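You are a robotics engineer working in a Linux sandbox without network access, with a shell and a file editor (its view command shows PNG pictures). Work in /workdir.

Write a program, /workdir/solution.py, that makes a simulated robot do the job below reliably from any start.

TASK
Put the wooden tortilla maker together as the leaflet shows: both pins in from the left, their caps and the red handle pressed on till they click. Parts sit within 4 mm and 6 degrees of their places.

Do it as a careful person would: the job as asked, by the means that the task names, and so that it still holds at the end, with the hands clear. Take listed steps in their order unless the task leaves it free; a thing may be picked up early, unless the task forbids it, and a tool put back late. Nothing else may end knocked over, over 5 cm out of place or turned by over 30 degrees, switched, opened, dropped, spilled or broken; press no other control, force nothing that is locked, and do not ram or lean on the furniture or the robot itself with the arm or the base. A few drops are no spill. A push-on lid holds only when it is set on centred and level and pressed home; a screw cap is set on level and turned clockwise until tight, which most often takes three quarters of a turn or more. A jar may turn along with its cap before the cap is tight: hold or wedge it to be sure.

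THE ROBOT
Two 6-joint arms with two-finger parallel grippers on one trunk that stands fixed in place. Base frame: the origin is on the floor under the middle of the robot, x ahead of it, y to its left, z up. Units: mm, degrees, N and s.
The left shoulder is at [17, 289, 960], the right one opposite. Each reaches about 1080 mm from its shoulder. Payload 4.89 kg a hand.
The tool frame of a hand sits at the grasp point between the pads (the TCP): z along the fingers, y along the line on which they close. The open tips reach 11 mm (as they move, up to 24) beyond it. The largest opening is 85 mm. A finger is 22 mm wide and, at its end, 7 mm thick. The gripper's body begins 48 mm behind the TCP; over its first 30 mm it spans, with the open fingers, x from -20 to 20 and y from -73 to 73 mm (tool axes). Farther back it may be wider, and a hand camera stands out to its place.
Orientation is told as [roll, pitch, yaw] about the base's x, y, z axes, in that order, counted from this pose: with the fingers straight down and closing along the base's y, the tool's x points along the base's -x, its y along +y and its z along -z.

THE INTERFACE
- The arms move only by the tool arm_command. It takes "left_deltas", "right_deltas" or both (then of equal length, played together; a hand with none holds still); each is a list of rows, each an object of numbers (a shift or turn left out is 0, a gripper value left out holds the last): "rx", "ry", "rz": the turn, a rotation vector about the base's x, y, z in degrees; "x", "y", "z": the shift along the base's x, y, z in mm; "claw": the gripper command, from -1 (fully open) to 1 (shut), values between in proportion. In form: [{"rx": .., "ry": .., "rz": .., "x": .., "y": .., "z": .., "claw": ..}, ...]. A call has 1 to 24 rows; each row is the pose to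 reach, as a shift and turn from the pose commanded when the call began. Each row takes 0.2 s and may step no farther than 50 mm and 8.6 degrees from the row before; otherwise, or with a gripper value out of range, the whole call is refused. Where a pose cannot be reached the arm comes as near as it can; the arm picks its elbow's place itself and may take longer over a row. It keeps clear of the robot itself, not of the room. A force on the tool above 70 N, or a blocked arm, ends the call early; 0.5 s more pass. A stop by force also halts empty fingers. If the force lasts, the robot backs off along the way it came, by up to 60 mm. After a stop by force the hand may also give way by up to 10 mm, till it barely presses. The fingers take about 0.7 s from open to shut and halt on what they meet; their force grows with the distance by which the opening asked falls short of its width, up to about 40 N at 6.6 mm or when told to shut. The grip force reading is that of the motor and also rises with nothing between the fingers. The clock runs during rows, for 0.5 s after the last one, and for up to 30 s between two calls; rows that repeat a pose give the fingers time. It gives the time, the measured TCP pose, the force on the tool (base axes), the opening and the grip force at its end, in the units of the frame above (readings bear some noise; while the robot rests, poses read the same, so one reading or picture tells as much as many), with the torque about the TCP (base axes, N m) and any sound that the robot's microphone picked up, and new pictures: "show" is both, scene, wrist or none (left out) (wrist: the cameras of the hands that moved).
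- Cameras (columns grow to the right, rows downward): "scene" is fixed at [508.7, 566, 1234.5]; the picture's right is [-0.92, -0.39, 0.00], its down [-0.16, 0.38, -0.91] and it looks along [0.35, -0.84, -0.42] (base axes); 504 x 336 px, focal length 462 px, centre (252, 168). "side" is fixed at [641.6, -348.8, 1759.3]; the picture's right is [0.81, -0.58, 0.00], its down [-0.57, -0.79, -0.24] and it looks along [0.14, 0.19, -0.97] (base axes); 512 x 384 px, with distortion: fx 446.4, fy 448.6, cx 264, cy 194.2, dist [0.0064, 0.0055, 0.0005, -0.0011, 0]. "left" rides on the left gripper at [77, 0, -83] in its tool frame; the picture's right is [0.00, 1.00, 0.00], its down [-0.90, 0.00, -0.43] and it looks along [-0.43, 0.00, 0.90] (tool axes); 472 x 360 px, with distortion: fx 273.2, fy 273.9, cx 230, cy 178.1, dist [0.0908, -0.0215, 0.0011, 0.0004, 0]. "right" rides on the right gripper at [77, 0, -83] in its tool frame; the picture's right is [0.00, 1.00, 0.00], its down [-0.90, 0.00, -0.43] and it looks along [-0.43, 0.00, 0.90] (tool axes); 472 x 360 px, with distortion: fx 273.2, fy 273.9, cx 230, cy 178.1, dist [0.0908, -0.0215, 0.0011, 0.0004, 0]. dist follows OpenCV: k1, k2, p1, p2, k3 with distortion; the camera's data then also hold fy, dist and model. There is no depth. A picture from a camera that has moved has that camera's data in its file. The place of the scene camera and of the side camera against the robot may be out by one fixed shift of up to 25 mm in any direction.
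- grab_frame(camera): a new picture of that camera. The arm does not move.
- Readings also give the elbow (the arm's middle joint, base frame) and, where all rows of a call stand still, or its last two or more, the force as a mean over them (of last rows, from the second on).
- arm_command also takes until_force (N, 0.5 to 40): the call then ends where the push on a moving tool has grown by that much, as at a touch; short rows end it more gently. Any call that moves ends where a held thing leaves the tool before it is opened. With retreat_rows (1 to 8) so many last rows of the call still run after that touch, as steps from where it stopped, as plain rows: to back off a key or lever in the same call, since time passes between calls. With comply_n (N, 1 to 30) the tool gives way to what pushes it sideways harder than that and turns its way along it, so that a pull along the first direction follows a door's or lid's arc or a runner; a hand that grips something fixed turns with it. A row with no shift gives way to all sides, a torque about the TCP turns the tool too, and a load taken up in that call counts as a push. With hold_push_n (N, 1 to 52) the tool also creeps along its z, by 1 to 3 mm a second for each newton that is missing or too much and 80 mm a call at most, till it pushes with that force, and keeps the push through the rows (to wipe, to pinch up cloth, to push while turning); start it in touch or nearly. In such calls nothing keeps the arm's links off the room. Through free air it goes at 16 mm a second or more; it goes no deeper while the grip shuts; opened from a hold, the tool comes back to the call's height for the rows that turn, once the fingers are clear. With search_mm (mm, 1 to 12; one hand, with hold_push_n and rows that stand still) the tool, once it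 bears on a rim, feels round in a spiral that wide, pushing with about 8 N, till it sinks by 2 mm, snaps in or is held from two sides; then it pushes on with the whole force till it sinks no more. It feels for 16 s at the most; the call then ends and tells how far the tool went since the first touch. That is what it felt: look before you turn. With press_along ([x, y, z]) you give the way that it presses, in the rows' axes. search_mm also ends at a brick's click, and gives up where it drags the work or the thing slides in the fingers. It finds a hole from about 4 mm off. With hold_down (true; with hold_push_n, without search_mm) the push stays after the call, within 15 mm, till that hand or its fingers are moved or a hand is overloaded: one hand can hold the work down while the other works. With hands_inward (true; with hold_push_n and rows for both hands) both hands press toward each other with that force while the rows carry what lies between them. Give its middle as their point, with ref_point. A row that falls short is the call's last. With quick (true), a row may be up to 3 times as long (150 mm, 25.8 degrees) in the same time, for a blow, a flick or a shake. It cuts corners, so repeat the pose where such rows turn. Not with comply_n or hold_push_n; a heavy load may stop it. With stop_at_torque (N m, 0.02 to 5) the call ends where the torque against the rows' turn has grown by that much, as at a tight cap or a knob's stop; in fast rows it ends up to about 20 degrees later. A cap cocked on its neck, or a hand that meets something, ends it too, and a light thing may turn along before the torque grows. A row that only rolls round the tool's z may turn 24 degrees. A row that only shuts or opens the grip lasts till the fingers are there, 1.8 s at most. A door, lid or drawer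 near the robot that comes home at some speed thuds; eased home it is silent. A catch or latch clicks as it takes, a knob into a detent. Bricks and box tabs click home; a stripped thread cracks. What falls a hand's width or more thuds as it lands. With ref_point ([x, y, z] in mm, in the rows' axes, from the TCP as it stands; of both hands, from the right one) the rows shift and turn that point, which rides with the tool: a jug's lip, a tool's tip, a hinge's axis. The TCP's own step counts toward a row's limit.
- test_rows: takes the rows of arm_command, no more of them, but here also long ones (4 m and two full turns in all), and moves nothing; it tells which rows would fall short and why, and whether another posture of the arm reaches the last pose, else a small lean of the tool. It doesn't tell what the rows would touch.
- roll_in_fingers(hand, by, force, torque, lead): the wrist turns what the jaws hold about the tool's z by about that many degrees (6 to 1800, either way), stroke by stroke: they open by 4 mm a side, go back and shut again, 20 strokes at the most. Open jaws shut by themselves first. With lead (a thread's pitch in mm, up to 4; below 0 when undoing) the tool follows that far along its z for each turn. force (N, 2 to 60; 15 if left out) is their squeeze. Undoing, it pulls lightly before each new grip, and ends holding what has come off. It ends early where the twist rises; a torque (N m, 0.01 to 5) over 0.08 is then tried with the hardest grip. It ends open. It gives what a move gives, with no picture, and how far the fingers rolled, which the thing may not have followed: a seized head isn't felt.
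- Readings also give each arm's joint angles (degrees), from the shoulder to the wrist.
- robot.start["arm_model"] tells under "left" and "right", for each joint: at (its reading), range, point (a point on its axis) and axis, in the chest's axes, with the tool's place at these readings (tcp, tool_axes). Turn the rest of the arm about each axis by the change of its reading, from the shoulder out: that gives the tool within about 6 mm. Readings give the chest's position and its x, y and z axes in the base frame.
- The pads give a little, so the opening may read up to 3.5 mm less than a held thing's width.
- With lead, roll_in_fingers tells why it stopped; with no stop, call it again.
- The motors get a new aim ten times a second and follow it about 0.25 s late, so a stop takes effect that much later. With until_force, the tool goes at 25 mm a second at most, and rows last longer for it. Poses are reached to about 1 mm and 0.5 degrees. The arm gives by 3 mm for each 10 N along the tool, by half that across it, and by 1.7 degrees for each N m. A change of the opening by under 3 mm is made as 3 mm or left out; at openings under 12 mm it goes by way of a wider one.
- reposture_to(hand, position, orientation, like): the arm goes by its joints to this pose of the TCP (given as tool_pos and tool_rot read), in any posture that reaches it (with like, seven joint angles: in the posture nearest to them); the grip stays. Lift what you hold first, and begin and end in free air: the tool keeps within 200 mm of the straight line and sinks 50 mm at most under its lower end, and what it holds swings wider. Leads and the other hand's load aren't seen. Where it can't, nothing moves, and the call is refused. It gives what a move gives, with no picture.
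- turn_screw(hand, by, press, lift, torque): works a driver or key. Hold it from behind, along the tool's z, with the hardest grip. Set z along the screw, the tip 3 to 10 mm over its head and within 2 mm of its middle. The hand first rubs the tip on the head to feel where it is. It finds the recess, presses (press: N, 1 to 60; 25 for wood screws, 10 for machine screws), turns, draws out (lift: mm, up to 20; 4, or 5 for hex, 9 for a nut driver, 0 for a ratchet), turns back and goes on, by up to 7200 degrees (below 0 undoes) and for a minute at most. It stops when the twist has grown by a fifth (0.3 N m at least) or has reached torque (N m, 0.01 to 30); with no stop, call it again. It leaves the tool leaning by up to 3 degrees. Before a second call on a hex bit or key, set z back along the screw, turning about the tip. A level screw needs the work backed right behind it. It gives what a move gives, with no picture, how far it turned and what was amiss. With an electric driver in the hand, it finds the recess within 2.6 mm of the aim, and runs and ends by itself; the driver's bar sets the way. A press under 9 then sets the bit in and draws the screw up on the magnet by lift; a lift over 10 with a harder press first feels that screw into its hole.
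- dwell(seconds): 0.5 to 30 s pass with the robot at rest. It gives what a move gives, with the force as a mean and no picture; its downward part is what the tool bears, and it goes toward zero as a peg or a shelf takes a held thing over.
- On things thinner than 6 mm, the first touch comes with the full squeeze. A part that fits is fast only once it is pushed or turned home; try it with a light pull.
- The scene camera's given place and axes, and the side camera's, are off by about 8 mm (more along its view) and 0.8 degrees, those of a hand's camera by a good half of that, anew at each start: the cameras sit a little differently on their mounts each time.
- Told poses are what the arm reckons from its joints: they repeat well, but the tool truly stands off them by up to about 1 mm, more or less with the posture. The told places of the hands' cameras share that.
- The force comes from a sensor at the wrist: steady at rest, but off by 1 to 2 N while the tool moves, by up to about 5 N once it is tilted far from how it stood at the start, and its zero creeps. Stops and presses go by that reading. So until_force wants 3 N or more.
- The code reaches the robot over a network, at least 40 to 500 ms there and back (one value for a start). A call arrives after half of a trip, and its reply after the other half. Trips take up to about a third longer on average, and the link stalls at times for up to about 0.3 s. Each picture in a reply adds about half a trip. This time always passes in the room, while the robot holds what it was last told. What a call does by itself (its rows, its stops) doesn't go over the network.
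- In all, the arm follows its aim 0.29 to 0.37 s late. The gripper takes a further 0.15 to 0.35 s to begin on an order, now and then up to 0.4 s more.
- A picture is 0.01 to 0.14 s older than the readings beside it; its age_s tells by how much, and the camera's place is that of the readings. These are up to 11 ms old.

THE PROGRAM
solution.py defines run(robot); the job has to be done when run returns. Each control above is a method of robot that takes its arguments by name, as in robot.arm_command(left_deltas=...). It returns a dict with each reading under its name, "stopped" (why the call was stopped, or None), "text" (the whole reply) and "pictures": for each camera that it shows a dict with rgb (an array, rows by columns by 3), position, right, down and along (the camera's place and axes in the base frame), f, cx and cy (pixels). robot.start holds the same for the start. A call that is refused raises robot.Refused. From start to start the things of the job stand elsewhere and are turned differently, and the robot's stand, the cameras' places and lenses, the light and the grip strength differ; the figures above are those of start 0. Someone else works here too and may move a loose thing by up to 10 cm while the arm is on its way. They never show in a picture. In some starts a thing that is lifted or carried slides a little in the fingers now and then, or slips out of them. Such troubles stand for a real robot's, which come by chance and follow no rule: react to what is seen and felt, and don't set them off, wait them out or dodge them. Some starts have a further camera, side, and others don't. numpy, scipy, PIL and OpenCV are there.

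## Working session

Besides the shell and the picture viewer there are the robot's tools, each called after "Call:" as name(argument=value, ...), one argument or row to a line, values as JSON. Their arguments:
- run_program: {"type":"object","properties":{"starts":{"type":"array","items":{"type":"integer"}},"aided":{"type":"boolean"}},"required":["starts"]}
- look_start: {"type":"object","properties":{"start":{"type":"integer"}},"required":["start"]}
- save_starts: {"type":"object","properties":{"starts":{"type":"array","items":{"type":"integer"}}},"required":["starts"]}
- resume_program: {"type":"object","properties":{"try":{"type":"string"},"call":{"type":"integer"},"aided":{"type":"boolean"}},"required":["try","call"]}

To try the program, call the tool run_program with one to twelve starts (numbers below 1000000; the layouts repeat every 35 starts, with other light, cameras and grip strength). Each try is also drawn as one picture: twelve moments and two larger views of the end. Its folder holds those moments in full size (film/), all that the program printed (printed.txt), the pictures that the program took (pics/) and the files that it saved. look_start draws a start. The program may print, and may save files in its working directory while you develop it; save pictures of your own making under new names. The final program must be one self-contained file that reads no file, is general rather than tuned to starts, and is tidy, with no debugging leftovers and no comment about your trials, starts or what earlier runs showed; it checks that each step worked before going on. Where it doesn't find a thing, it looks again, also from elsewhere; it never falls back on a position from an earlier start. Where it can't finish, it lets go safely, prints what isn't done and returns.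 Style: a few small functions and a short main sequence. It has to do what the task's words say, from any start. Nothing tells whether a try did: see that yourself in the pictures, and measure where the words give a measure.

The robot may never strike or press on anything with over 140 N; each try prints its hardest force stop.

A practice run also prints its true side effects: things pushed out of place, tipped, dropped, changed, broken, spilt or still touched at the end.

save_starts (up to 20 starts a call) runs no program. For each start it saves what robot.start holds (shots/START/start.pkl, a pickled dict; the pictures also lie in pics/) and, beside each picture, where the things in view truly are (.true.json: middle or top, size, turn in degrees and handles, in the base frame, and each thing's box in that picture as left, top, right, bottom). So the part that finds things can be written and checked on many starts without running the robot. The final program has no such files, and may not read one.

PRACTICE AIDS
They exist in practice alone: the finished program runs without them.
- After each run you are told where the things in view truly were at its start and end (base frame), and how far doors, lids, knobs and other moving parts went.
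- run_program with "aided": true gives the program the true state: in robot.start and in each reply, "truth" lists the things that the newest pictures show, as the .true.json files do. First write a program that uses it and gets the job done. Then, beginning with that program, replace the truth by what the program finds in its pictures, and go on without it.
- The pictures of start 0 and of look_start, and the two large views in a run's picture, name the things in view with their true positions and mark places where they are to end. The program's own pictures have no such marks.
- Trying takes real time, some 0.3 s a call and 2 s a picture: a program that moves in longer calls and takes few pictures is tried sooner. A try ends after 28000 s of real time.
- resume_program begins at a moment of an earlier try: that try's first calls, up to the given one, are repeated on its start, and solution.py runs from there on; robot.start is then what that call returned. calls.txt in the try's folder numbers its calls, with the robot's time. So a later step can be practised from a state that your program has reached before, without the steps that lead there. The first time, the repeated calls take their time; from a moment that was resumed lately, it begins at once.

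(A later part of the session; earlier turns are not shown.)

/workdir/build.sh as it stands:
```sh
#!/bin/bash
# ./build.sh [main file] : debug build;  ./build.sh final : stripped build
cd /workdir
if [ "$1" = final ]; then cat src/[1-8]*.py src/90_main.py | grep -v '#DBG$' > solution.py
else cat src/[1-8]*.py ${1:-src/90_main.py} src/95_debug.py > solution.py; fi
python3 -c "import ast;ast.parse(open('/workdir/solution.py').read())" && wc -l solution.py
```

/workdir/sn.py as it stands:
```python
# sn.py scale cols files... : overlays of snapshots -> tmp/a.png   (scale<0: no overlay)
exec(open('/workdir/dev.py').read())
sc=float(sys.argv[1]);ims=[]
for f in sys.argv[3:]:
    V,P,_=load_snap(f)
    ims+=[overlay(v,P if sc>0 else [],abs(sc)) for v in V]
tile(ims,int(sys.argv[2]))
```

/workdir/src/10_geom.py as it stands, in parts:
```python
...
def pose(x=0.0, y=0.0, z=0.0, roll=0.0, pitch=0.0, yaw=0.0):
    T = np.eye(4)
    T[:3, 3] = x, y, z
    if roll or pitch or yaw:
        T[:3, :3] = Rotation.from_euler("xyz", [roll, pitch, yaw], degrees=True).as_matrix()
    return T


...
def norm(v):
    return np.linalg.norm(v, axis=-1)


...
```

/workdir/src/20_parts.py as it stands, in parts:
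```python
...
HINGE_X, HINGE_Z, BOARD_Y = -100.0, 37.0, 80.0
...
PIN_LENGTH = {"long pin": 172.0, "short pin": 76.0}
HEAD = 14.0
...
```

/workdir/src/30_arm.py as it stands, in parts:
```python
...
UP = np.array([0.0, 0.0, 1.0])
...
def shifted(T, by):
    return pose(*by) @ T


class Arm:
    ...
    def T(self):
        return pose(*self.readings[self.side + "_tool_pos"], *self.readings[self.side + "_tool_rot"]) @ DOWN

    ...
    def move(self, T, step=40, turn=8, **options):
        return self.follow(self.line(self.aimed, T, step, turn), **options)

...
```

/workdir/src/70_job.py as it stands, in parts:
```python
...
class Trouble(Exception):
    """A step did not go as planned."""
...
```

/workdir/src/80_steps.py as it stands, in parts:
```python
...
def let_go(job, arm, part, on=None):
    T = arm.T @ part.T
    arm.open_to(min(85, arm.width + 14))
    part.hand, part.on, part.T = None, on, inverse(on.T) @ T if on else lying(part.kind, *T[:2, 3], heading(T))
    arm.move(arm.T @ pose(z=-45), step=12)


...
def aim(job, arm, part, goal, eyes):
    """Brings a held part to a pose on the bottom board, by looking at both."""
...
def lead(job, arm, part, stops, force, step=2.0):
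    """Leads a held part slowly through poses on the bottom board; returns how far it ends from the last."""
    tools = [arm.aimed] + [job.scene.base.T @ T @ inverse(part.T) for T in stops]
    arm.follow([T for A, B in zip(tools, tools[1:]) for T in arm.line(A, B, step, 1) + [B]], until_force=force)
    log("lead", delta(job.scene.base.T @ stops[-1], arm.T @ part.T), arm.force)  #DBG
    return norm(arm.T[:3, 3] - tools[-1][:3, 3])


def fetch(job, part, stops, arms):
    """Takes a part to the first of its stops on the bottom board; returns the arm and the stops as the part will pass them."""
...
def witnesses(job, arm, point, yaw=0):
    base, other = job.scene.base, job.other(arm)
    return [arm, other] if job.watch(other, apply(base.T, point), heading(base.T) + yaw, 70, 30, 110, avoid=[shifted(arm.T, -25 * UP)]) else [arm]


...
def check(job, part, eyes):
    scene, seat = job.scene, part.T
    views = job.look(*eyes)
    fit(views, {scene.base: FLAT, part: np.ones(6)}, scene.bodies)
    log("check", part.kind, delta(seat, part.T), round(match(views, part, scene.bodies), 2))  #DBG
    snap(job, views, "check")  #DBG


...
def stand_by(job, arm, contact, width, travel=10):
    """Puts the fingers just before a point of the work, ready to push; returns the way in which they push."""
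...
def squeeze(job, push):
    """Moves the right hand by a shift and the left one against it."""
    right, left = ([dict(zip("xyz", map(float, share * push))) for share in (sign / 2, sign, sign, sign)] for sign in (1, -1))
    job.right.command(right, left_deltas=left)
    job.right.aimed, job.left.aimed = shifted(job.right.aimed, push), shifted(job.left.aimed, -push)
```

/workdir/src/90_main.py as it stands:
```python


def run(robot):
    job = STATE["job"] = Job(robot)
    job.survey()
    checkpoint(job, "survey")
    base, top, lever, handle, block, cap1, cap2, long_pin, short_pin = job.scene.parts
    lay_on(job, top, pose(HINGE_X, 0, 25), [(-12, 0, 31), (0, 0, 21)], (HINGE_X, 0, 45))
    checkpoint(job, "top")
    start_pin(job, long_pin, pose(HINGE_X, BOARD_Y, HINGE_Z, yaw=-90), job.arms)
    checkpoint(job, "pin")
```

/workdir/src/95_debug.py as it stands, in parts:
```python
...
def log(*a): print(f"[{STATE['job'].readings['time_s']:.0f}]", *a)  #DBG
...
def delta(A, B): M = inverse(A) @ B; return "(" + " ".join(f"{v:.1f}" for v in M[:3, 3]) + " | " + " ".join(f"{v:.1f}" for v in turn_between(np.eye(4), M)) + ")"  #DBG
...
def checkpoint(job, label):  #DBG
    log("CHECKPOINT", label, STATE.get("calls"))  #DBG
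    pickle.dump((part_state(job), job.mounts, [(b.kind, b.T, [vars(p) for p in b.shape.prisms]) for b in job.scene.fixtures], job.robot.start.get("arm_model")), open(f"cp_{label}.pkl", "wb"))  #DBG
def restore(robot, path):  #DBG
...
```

Call:
resume_program(
  try="012_start0",
  call=34,
  aided=true,
)

```text
start 0: the program ran to its end; ended at 224 s after 68 calls; force stops 0; side effects: none; picture: runs/014_start0/film.png
truly, at the start (base frame, mm): bottom board middle [907.0, -231.0, 788.0], turned -82.0 degrees; top board middle [945.0, 0.0, 757.0], turned -111.0 degrees; pressure block middle [751.0, 58.0, 751.0], turned -45.0 degrees; wooden lever middle [922.0, -361.0, 752.0], turned -90.0 degrees; long pin middle [727.0, -134.0, 747.0], turned 73.0 degrees; short pin middle [914.0, -451.0, 747.0], turned 87.0 degrees; pin cap middle [689.0, -284.0, 749.0], turned 159.0 degrees; pin cap middle [993.0, -467.0, 749.0], turned -175.0 degrees; lever handle middle [729.0, -420.0, 754.0], turned -163.0 degrees; red tape gun middle [866.0, 214.0, 769.0], turned 10.0 degrees
truly, at the end (base frame, mm): bottom board middle [907.0, -232.0, 788.0], turned -82.0 degrees; top board middle [890.0, -234.0, 782.0], turned -82.0 degrees; pressure block middle [751.0, 58.0, 751.0], turned -45.0 degrees; wooden lever middle [922.0, -361.0, 752.0], turned -90.0 degrees; long pin middle [791.0, -117.0, 775.0], turned -15.0 degrees; short pin middle [914.0, -451.0, 747.0], turned 87.0 degrees; pin cap middle [689.0, -284.0, 749.0], turned 159.0 degrees; pin cap middle [993.0, -467.0, 749.0], turned -175.0 degrees; lever handle middle [729.0, -420.0, 754.0], turned -163.0 degrees; red tape gun middle [866.0, 214.0, 769.0], turned 10.0 degrees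; tortilla maker leaflet middle [1202.0, -172.0, 873.0], turned -87.0 degrees
0.2 0.0 | 0.0 0.0 -0.0) [0.58 0.7 ]
[167] aim (0.2 0.1 0.1 | -0.2 0.1 -0.4)
[172]   ! left ['stopped in row 9 (left hand): UF'] []
[172] lead (-4.8 0.5 -0.2 | -0.2 0.2 -0.4) [ 0.7  0.6 -0.8]
[174] lead (0.2 -0.7 0.2 | 0.4 -0.2 0.2) [ 0.3 -0.3 -0.7]
[174] OFFSET (0, -2)
[175] measure long pin 0.83 (-0.0 0.0 -0.1 | -0.0 0.1 0.0) 0.80 (-5.6 0.0 -0.2 | -0.2 0.1 0.1) base (-0.1 -0.9 0.0 | 0.0 0.0 0.1) [0.43 0.69]
[175] aim (-0.6 0.1 4.5 | 0.4 -0.2 0.1)
[178] measure long pin 0.84 (-0.0 0.0 -0.1 | -0.0 -0.0 -0.0) 0.79 (-3.8 0.1 -0.1 | 0.3 -0.1 -0.0) base (0.1 0.6 0.0 | 0.0 0.0 0.1) [0.61 0.69]
[178] aim (0.9 0.2 -0.1 | 0.4 -0.3 0.1)
[183]   ! left ['stopped in row 9 (left hand): UF'] []
[183] lead (-4.3 0.5 0.9 | -0.2 -0.0 0.0) [ 0.9  0.2 -0.7]
[185] lead (-0.7 -0.5 -0.3 | 0.3 0.1 0.0) [ 0.7 -0.7 -0.6]
[185] OFFSET (2.7, 0)
[186] measure long pin 0.81 (0.2 0.0 -0.1 | -0.0 -0.3 -0.0) 0.78 (0.2 -0.1 -0.5 | -0.2 -0.1 -0.4) base (-0.2 -0.0 0.0 | 0.0 0.0 -0.0) [0.57 0.69]
[186] aim (-1.0 -3.5 -2.5 | 0.2 -0.2 0.1)
[189] measure long pin 0.80 (-0.1 -0.0 0.2 | 0.0 -0.0 -0.0) 0.79 (-5.0 0.0 0.3 | -0.1 -0.0 -0.1) base (0.3 0.1 0.0 | 0.0 0.0 -0.0) [0.64 0.68]
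[189] aim (-0.2 -1.1 -0.5 | 0.2 -0.2 0.1)
[193]   ! left ['stopped in row 8 (left hand): UF'] []
[193] lead (-6.7 0.6 -0.4 | 0.1 0.2 0.0) [0.  0.6 0. ]
[195] lead (-0.5 -0.4 0.2 | -0.4 -0.0 0.1) [ 0.1 -0.8 -0.4]
[195] OFFSET (0, 3.5)
[196] measure long pin 0.83 (-0.1 0.0 -0.1 | -0.0 -0.1 -0.0) 0.79 (-0.1 0.0 0.0 | 0.1 -0.1 -0.1) base (-0.1 -0.1 0.0 | 0.0 0.0 0.0) [0.65 0.69]
[196] aim (-0.6 2.0 -3.9 | -0.4 -0.1 0.1)
[200] measure long pin 0.82 (0.1 0.0 -0.1 | -0.0 0.2 0.0) 0.81 (-5.3 0.1 0.0 | 0.1 0.4 -0.2) base (-0.2 -0.5 0.0 | 0.0 0.0 -0.0) [0.45 0.68]
[200] aim (-0.3 -0.2 0.1 | 0.1 0.1 0.0)
[204]   ! left ['stopped in row 7 (left hand): UF'] []
[204] lead (-7.1 -0.1 -0.8 | 0.1 0.1 0.0) [ 0.5 -0.2 -0.5]
[205] lead (-0.4 -0.4 1.3 | 0.1 0.1 0.0) [ 0.1 -0.7 -0.5]
[207] measure long pin 0.82 (0.0 -0.0 0.1 | 0.0 -0.1 -0.0) 0.78 (-0.7 -0.1 -0.0 | 0.1 -0.3 0.1) base (-0.1 -0.5 0.0 | 0.0 0.0 -0.1) [0.44 0.7 ]
[207] aim (-0.7 -0.3 4.3 | 0.1 -0.0 0.1)
[210] measure long pin 0.83 (0.0 -0.0 0.1 | 0.0 -0.1 -0.0) 0.79 (-4.8 0.1 0.1 | 0.0 0.2 -0.3) base (0.1 0.8 0.0 | 0.0 0.0 0.1) [0.53 0.71]
[210] aim (1.0 -0.2 0.9 | 0.1 -0.1 0.1)
[214] lead (-0.3 -0.1 -0.2 | 0.1 -0.1 0.1) [ 0.7 -0.4 -1. ]
[219] lead (-0.2 -0.3 -0.2 | 0.1 -0.1 0.1) [ 0.6  0.1 -0.4]
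[223] check long pin (-0.3 0.5 -2.9 | 0.0 -1.2 -0.0) 0.82
[223] CHECKPOINT pin 68
```

```bash
cd /workdir && grep -E "OFFSET|lead" runs/014_start0/printed.txt | cut -c1-100 | head -22; python3 sn.py 1.3 2 runs/014_start0/s002_aim.pkl runs/014_start0/*check.pkl; grep CHECKP runs/014_start0/printed.txt; tail -2 runs/014_start0/calls.txt
```

```text
[115] OFFSET (0, 0)
[121] lead (0.5 -0.6 -0.0 | 0.1 0.2 0.3) [ 0.3 -0.3 -1.2]
[124] lead (0.5 -0.0 0.7 | 0.1 0.3 0.3) [ 1.2 -0.5 -0.8]
[124] OFFSET (1.3, 0)
[129] lead (-8.0 -0.5 0.3 | 0.1 0.2 0.2) [-0.3  0.  -1. ]
[131] lead (0.3 1.0 -0.3 | 0.1 0.0 -0.3) [-0.3 -0.2 -0.8]
[131] OFFSET (0, 1.3)
[139] lead (-3.9 0.0 -0.6 | 0.1 0.0 -0.1) [ 2.  -0.5 -2.2]
[142] lead (0.4 0.4 0.7 | -0.4 -0.1 -0.1) [ 0.  -0.4 -0.9]
[142] OFFSET (0, -1.3)
[150] lead (-4.0 -0.2 -0.3 | 0.1 -0.2 0.2) [ 0.5 -0.4 -1.3]
[152] lead (0.7 0.4 0.3 | 0.0 0.2 -0.4) [ 0.9 -0.5 -0.9]
[152] OFFSET (-2, 0)
[161] lead (-4.8 0.4 -0.3 | 0.0 0.0 0.2) [1.7 0.7 0. ]
[163] lead (0.0 -0.2 -0.1 | -0.1 -0.2 -0.3) [ 0.2  0.1 -0.3]
[163] OFFSET (0, 2)
[172] lead (-4.8 0.5 -0.2 | -0.2 0.2 -0.4) [ 0.7  0.6 -0.8]
[174] lead (0.2 -0.7 0.2 | 0.4 -0.2 0.2) [ 0.3 -0.3 -0.7]
[174] OFFSET (0, -2)
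[183] lead (-4.3 0.5 0.9 | -0.2 -0.0 0.0) [ 0.9  0.2 -0.7]
[185] lead (-0.7 -0.5 -0.3 | 0.3 0.1 0.0) [ 0.7 -0.7 -0.6]
[185] OFFSET (2.7, 0)
[115] CHECKPOINT standoff 9
[223] CHECKPOINT pin 68
101 221.9 s arm_command
102 223.2 s arm_command
```

View /workdir/tmp/a.png

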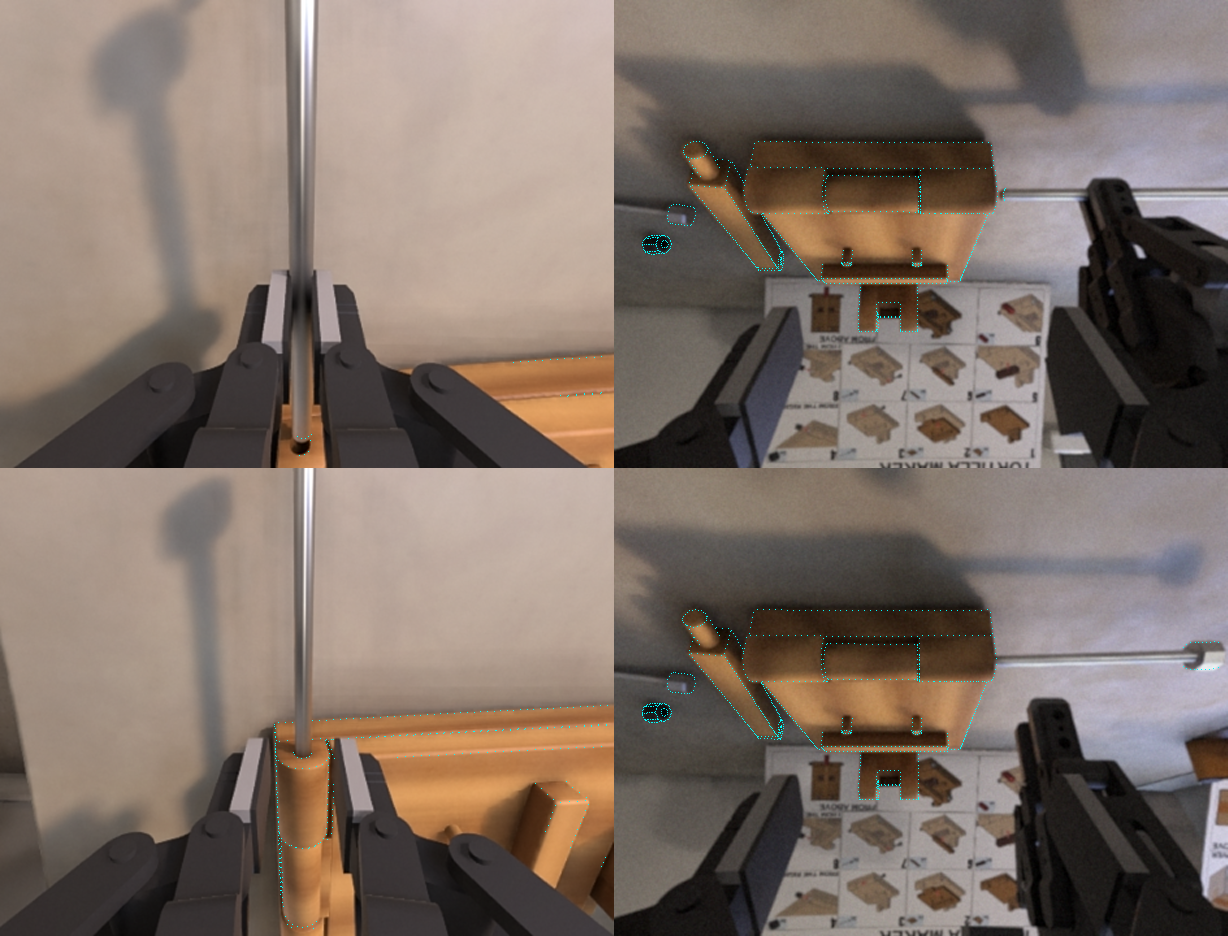

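```bash
cd /workdir
cat >> src/80_steps.py <<'E'


def touch(arm, way, reach):
    """Moves the hand along a way till it touches something."""
    if arm.move(shifted(arm.aimed, reach * way), step=1.5, until_force=3):
        raise Trouble(f"the {arm.side} hand found nothing to hold against")


def insert_pin(job, pin, seat):
    length, left, right, base = PIN_LENGTH[pin.kind], job.left, job.right, job.scene.base
    _, stops = fetch(job, pin, [seat @ pose(-length - 6), seat @ pose(42 - length)], [left])
    aim(job, left, pin, stops[0], witnesses(job, left, seat[:3, 3]))
    way = stand_by(job, right, seat @ pose(2 * seat[1, 3], yaw=180), 14)
    at = right.T  #DBG
    touch(right, way, 12)
    log("touch", (right.T - at)[:3, 3] @ way)  #DBG
    lead(job, left, pin, stops[1:], 15)
    let_go(job, left, pin, base)
    check(job, pin, [left])
    way = stand_by(job, left, shifted(seat @ pose(42 - length - HEAD), -1.5 * UP), 0, length - 42)
    at = left.T  #DBG
    for d in (length - 42 - 8, 25):
        left.move(shifted(left.aimed, way * d + UP), step=3 if d > 25 else 1.5, until_force=15)
        log("pushed", (left.T - at)[:3, 3] @ way - 7 + 42, left.force, right.force)  #DBG
    pin.T = seat
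    left.move(shifted(left.aimed, -5 * way), step=3)
    right.move(shifted(right.aimed, 5 * way), step=3)
    for arm in job.arms:
        arm.move(arm.aimed @ pose(z=-45), step=12)
    check(job, pin, job.arms)


def press_cap(job, cap, pin):
    seat = pin.T @ pose(2 * pin.T[1, 3] + 9, yaw=180)
    left, right, base = job.left, job.right, job.scene.base
    _, stops = fetch(job, cap, [seat @ pose(-18), seat], [right])
    aim(job, right, cap, stops[0], witnesses(job, right, seat[:3, 3]))
    checkpoint(job, "aimed")  #DBG
    way = stand_by(job, left, pin.T @ pose(-HEAD), 0)
    at = left.T  #DBG
    touch(left, way, 12)
    log("touch", (left.T - at)[:3, 3] @ way)  #DBG
    lead(job, right, cap, stops[1:], 6, 1.5)
    for _ in range(14):
        squeeze(job, -1.5 * way)
        log("squeeze", delta(base.T @ stops[1], right.T @ cap.T), (left.T - at)[:3, 3] @ way, right.force, left.force, right.width)  #DBG
        if norm(right.force) > 52 or "click" in job.readings["text"]:
            break
    log(job.readings["text"])  #DBG
    squeeze(job, norm(right.force) * 0.15 * way)
    log("eased", delta(base.T @ stops[1], right.T @ cap.T), (left.T - at)[:3, 3] @ way, right.force, left.force)  #DBG
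    left.move(shifted(left.aimed, -5 * way), step=3)
    let_go(job, right, cap, base)
    left.move(left.aimed @ pose(z=-45), step=12)
    cap.T = stops[1]
    check(job, cap, job.arms)
E
cat > tmp/m1.py <<'E'

def run(robot):
    job = restore(robot, "/workdir/runs/012_start0/cp_top.pkl")
    base, top, lever, handle, block, cap1, cap2, pin, short_pin = job.scene.parts
    insert_pin(job, pin, pose(HINGE_X, BOARD_Y, HINGE_Z, yaw=-90))
    checkpoint(job, "pin")
    press_cap(job, min((cap1, cap2), key=lambda c: c.T[0, 3]), pin)
    checkpoint(job, "cap")
E
./build.sh tmp/m1.py
```

```text
1300 solution.py
```

Call:
resume_program(
  try="012_start0",
  call=34,
  aided=true,
)

```text
start 0: the program ran to its end; ended at 246 s after 69 calls; force stops 0; side effects: none; picture: runs/015_start0/film.png
truly, at the start (base frame, mm): bottom board middle [907.0, -231.0, 788.0], turned -82.0 degrees; top board middle [945.0, 0.0, 757.0], turned -111.0 degrees; pressure block middle [751.0, 58.0, 751.0], turned -45.0 degrees; wooden lever middle [922.0, -361.0, 752.0], turned -90.0 degrees; long pin middle [727.0, -134.0, 747.0], turned 73.0 degrees; short pin middle [914.0, -451.0, 747.0], turned 87.0 degrees; pin cap middle [689.0, -284.0, 749.0], turned 159.0 degrees; pin cap middle [993.0, -467.0, 749.0], turned -175.0 degrees; lever handle middle [729.0, -420.0, 754.0], turned -163.0 degrees; red tape gun middle [866.0, 214.0, 769.0], turned 10.0 degrees
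truly, at the end (base frame, mm): bottom board middle [912.0, -236.0, 788.0], turned -79.0 degrees; top board middle [895.0, -238.0, 782.0], turned -79.0 degrees; pressure block middle [751.0, 58.0, 751.0], turned -45.0 degrees; wooden lever middle [922.0, -361.0, 752.0], turned -90.0 degrees; long pin middle [814.0, -254.0, 777.0], turned 9.0 degrees; short pin middle [914.0, -451.0, 747.0], turned 87.0 degrees; pin cap middle [831.0, -342.0, 777.0], turned 10.0 degrees; pin cap middle [993.0, -467.0, 749.0], turned -175.0 degrees; lever handle middle [729.0, -420.0, 754.0], turned -163.0 degrees; red tape gun middle [866.0, 214.0, 769.0], turned 10.0 degrees; tortilla maker leaflet middle [1202.0, -172.0, 873.0], turned -87.0 degrees
truly, parts that move: brown carton right wall turns from 90 (shut) to 0 (open) degrees: 2 at the start, 2 to 2 on the way, 2 at the end; brown carton right top flap turns from 90 (shut) to 0 (open) degrees: -0 at the start, -0 to -0 on the way, -0 at the end; brown carton back bottom flap turns from 90 (shut) to 0 (open) degrees: 0 at the start, 0 to 0 on the way, 0 at the end; brown carton back wall turns from 90 (shut) to 0 (open) degrees: 178 at the start, 178 to 178 on the way, 178 at the end
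ze (-0.7 -0.3 -0.1 | -0.1 0.6 -0.2) 6.6958499021060405 [  2.74 -11.89  -1.42] [-4.47 12.23  0.31] 18.1
[220] squeeze (-0.6 -0.2 -0.2 | -0.1 0.8 -0.2) 6.737121058633083 [  4.39 -14.81  -2.  ] [-5.41 14.83  0.99] 18.1
[222] squeeze (-0.6 -0.3 -0.1 | 0.0 1.0 -0.3) 6.949113954026041 [  3.38 -17.84  -2.13] [-9.54 20.4   3.83] 18.1
[223]   ! right ['heard: snap'] ['heard']
[223] squeeze (0.4 -0.6 -0.5 | -0.1 1.0 -0.3) 7.147741154672447 [  5.47 -21.17  -2.98] [-9.62 23.42  4.08] 18.1
[225] squeeze (0.3 -0.6 -0.4 | -0.1 1.2 -0.3) 7.260713967814045 [  6.49 -24.87  -3.01] [-11.8   26.63   4.61] 18.1
[227] squeeze (0.3 -0.6 -0.4 | -0.1 1.4 -0.3) 7.261301003957791 [  5.   -28.18  -3.13] [-12.68  31.61   5.5 ] 18.1
[228] squeeze (0.3 -0.6 -0.5 | -0.1 1.5 -0.4) 7.275253734848043 [  6.15 -30.51  -3.55] [-14.21  34.49   6.17] 18.1
[230] squeeze (0.7 -0.4 -0.4 | -0.1 1.9 -0.4) 7.388813584133416 [  7.9  -34.19  -4.09] [-16.44  37.53   6.46] 18.1
[232] squeeze (1.8 -0.6 -0.3 | -0.1 2.0 -0.4) 8.628402454240314 [  6.7  -35.9   -4.33] [-14.01  41.12   5.47] 18.1
[234] squeeze (1.6 -0.3 -0.3 | -0.0 2.2 -0.5) 8.882253542304031 [  6.61 -40.03  -4.45] [-14.48  43.73   5.91] 18.1
[235] squeeze (1.7 -0.3 -0.1 | -0.0 2.3 -0.5) 8.896206273194299 [  7.89 -42.32  -4.64] [-14.94  47.1    6.5 ] 18.1
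[237] squeeze (1.7 -0.5 0.2 | -0.0 2.5 -0.5) 8.882253542304031 [  8.86 -44.29  -4.67] [-14.38  50.06   6.67] 18.1
[237] time_s: 236.9
left_tool_pos: [796.6, -139.5, 794.7]
left_tool_rot: [-0.5, -12.8, -81.5]
left_force: [-14.5, 49.7, 6.6]
left_mean force: [-14.38, 50.06, 6.67]
left_ft_torque: [0.91, 0.16, -0.11]
left_gripper_width: 0.0
left_grip_force: 30.4
left_joint angles: [26.0, 69.5, 0.0, 33.8, 110.2, 79.1, -54.9]
left_elbow: [415.0, 238.9, 1109.0]
right_tool_pos: [822.4, -341.7, 797.0]
right_tool_rot: [-0.1, -7.4, 97.6]
right_force: [8.7, -44.3, -4.8]
right_mean force: [8.86, -44.29, -4.67]
right_ft_torque: [-0.84, -0.24, 0.04]
right_gripper_width: 18.1
right_grip_force: 39.7
right_joint angles: [-6.5, 48.7, 0.0, 72.2, 119.1, 82.7, -104.2]
right_elbow: [377.7, -448.9, 1241.1]
left joints allow a turn about the tool's z of: [120.0, -230.0]
right joints allow a turn about the tool's z of: [280.0, -70.0]
chest position: [-0.2, 0.1, 960.0]
chest axes: [[1.0, 0.0, 0.0002], [0.0, 1.0, -0.0001], [-0.0002, 0.0001, 1.0]]
[239] eased (1.5 -0.5 -0.3 | -0.1 1.9 -0.4) 8.669086574623611 [  5.16 -30.44  -3.66] [-7.7  33.2   5.26]
[246] check cap (0.3 -0.1 0.3 | 0.0 0.0 0.1) 0.17
[246] CHECKPOINT cap 69
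```

```bash
cd /workdir && head -38 runs/015_start0/printed.txt | cut -c1-220; ls runs/015_start0/*.pkl; python3 sn.py 1.3 2 $(ls runs/015_start0/s*aim.pkl | tail -1) $(ls runs/015_start0/*check.pkl | tail -1)
```

```text
[91] plan long pin left (105.0 0.0 19.5 | 0.0 0.0 0.0) 30 (0.0 0.0 0.0 | 0.0 0.0 0.0) (0.0 0.0 0.0 | 7.0 0.0 0.0)
[101] hover long pin 0.73 (0.6 -0.5 0.0 | 0.0 -0.0 -0.6)
[108] gripped 8.1 [ 0.23  0.44 -0.1 ] 39.7 (-0.4 0.3 0.3 | -0.2 0.3 -0.0)
[111] vantage right 0.0 40 35 -50
[116] measure long pin 0.79 (0.5 -0.0 0.0 | 0.0 -0.1 0.0) 0.79 (-4.2 -0.1 0.2 | -0.0 0.2 -0.3) base (-0.9 -0.2 0.0 | 0.0 0.0 0.0) [0.38 0.68]
[116] aim (0.0 1.5 -0.6 | 0.2 0.0 -0.1)
[129]   ! right ['stopped in row 7 (right hand): UF'] []
[129] touch 6.251321474774577
[136] lead (0.1 0.2 -0.5 | 0.2 0.0 -0.1) [ 0.24 -0.26 -0.67]
[140] check long pin (0.0 0.5 -0.0 | 0.0 -0.0 -0.2) 0.84
[156] pushed 157.15140609051917 [-0.2 -0.1 -0.1] [ 0.6 -2.8 -0.2]
[160]   ! left ['stopped in row 16 (left hand): UF'] []
[160] pushed 173.15776285492316 [-0.8  1.7  0.3] [ 0.4 -1.9  0.2]
[168] check long pin (-0.1 -0.4 0.1 | -0.0 -0.3 -0.2) 0.26
[168] CHECKPOINT pin 31
[168] plan cap right (-7.7 0.0 18.0 | 0.0 -10.0 0.0) 40 (0.0 0.0 0.0 | 0.0 0.0 0.0) (0.0 0.0 0.0 | 0.0 0.0 0.0)
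[178] hover cap 0.75 (0.5 -0.5 0.0 | 0.0 0.0 0.8)
[185] gripped 18.1 [-0.1  -0.2   0.23] 39.8 (1.2 -0.1 -0.4 | 0.0 0.0 0.3)
[188] vantage left -17.5 40 35 50
[197] measure cap 0.57 (-0.3 -0.1 0.1 | -0.0 0.2 0.0) 0.55 (-0.4 -0.2 0.2 | -0.2 1.8 0.0) base (0.8 -1.6 0.0 | 0.0 0.0 -0.1) [0.64 0.72]
[197] aim (0.6 0.1 -0.1 | -0.1 0.4 -0.1)
[199] CHECKPOINT aimed 44
[210]   ! left ['stopped in row 7 (left hand): UF'] []
[210] touch 6.084431354577265
[213] lead (-0.7 0.0 -0.3 | 0.0 0.0 -0.0) [ 0.9 -0.8 -1.4]
[215] squeeze (-0.6 0.0 -0.4 | -0.1 0.2 -0.2) 6.157130189747319 [ 2.17 -4.5  -1.23] [-1.73  4.54 -0.14] 18.1
[217] squeeze (-0.6 -0.2 -0.1 | 0.0 0.4 -0.1) 6.483269970569367 [ 2.38 -8.21 -2.42] [-4.25  9.27  0.07] 18.1
[218] squeeze (-0.7 -0.3 -0.1 | -0.1 0.6 -0.2) 6.6958499021060405 [  2.74 -11.89  -1.42] [-4.47 12.23  0.31] 18.1
[220] squeeze (-0.6 -0.2 -0.2 | -0.1 0.8 -0.2) 6.737121058633083 [  4.39 -14.81  -2.  ] [-5.41 14.83  0.99] 18.1
[222] squeeze (-0.6 -0.3 -0.1 | 0.0 1.0 -0.3) 6.949113954026041 [  3.38 -17.84  -2.13] [-9.54 20.4   3.83] 18.1
[223]   ! right ['heard: snap'] ['heard']
[223] squeeze (0.4 -0.6 -0.5 | -0.1 1.0 -0.3) 7.147741154672447 [  5.47 -21.17  -2.98] [-9.62 23.42  4.08] 18.1
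[225] squeeze (0.3 -0.6 -0.4 | -0.1 1.2 -0.3) 7.260713967814045 [  6.49 -24.87  -3.01] [-11.8   26.63   4.61] 18.1
[227] squeeze (0.3 -0.6 -0.4 | -0.1 1.4 -0.3) 7.261301003957791 [  5.   -28.18  -3.13] [-12.68  31.61   5.5 ] 18.1
[228] squeeze (0.3 -0.6 -0.5 | -0.1 1.5 -0.4) 7.275253734848043 [  6.15 -30.51  -3.55] [-14.21  34.49   6.17] 18.1
[230] squeeze (0.7 -0.4 -0.4 | -0.1 1.9 -0.4) 7.388813584133416 [  7.9  -34.19  -4.09] [-16.44  37.53   6.46] 18.1
[232] squeeze (1.8 -0.6 -0.3 | -0.1 2.0 -0.4) 8.628402454240314 [  6.7  -35.9   -4.33] [-14.01  41.12   5.47] 18.1
[234] squeeze (1.6 -0.3 -0.3 | -0.0 2.2 -0.5) 8.882253542304031 [  6.61 -40.03  -4.45] [-14.48  43.73   5.91] 18.1
runs/015_start0/cp_aimed.pkl
runs/015_start0/cp_cap.pkl
runs/015_start0/cp_pin.pkl
runs/015_start0/s001_hover.pkl
runs/015_start0/s002_aim.pkl
runs/015_start0/s003_check.pkl
runs/015_start0/s004_check.pkl
runs/015_start0/s005_hover.pkl
runs/015_start0/s006_aim.pkl
runs/015_start0/s007_check.pkl
```

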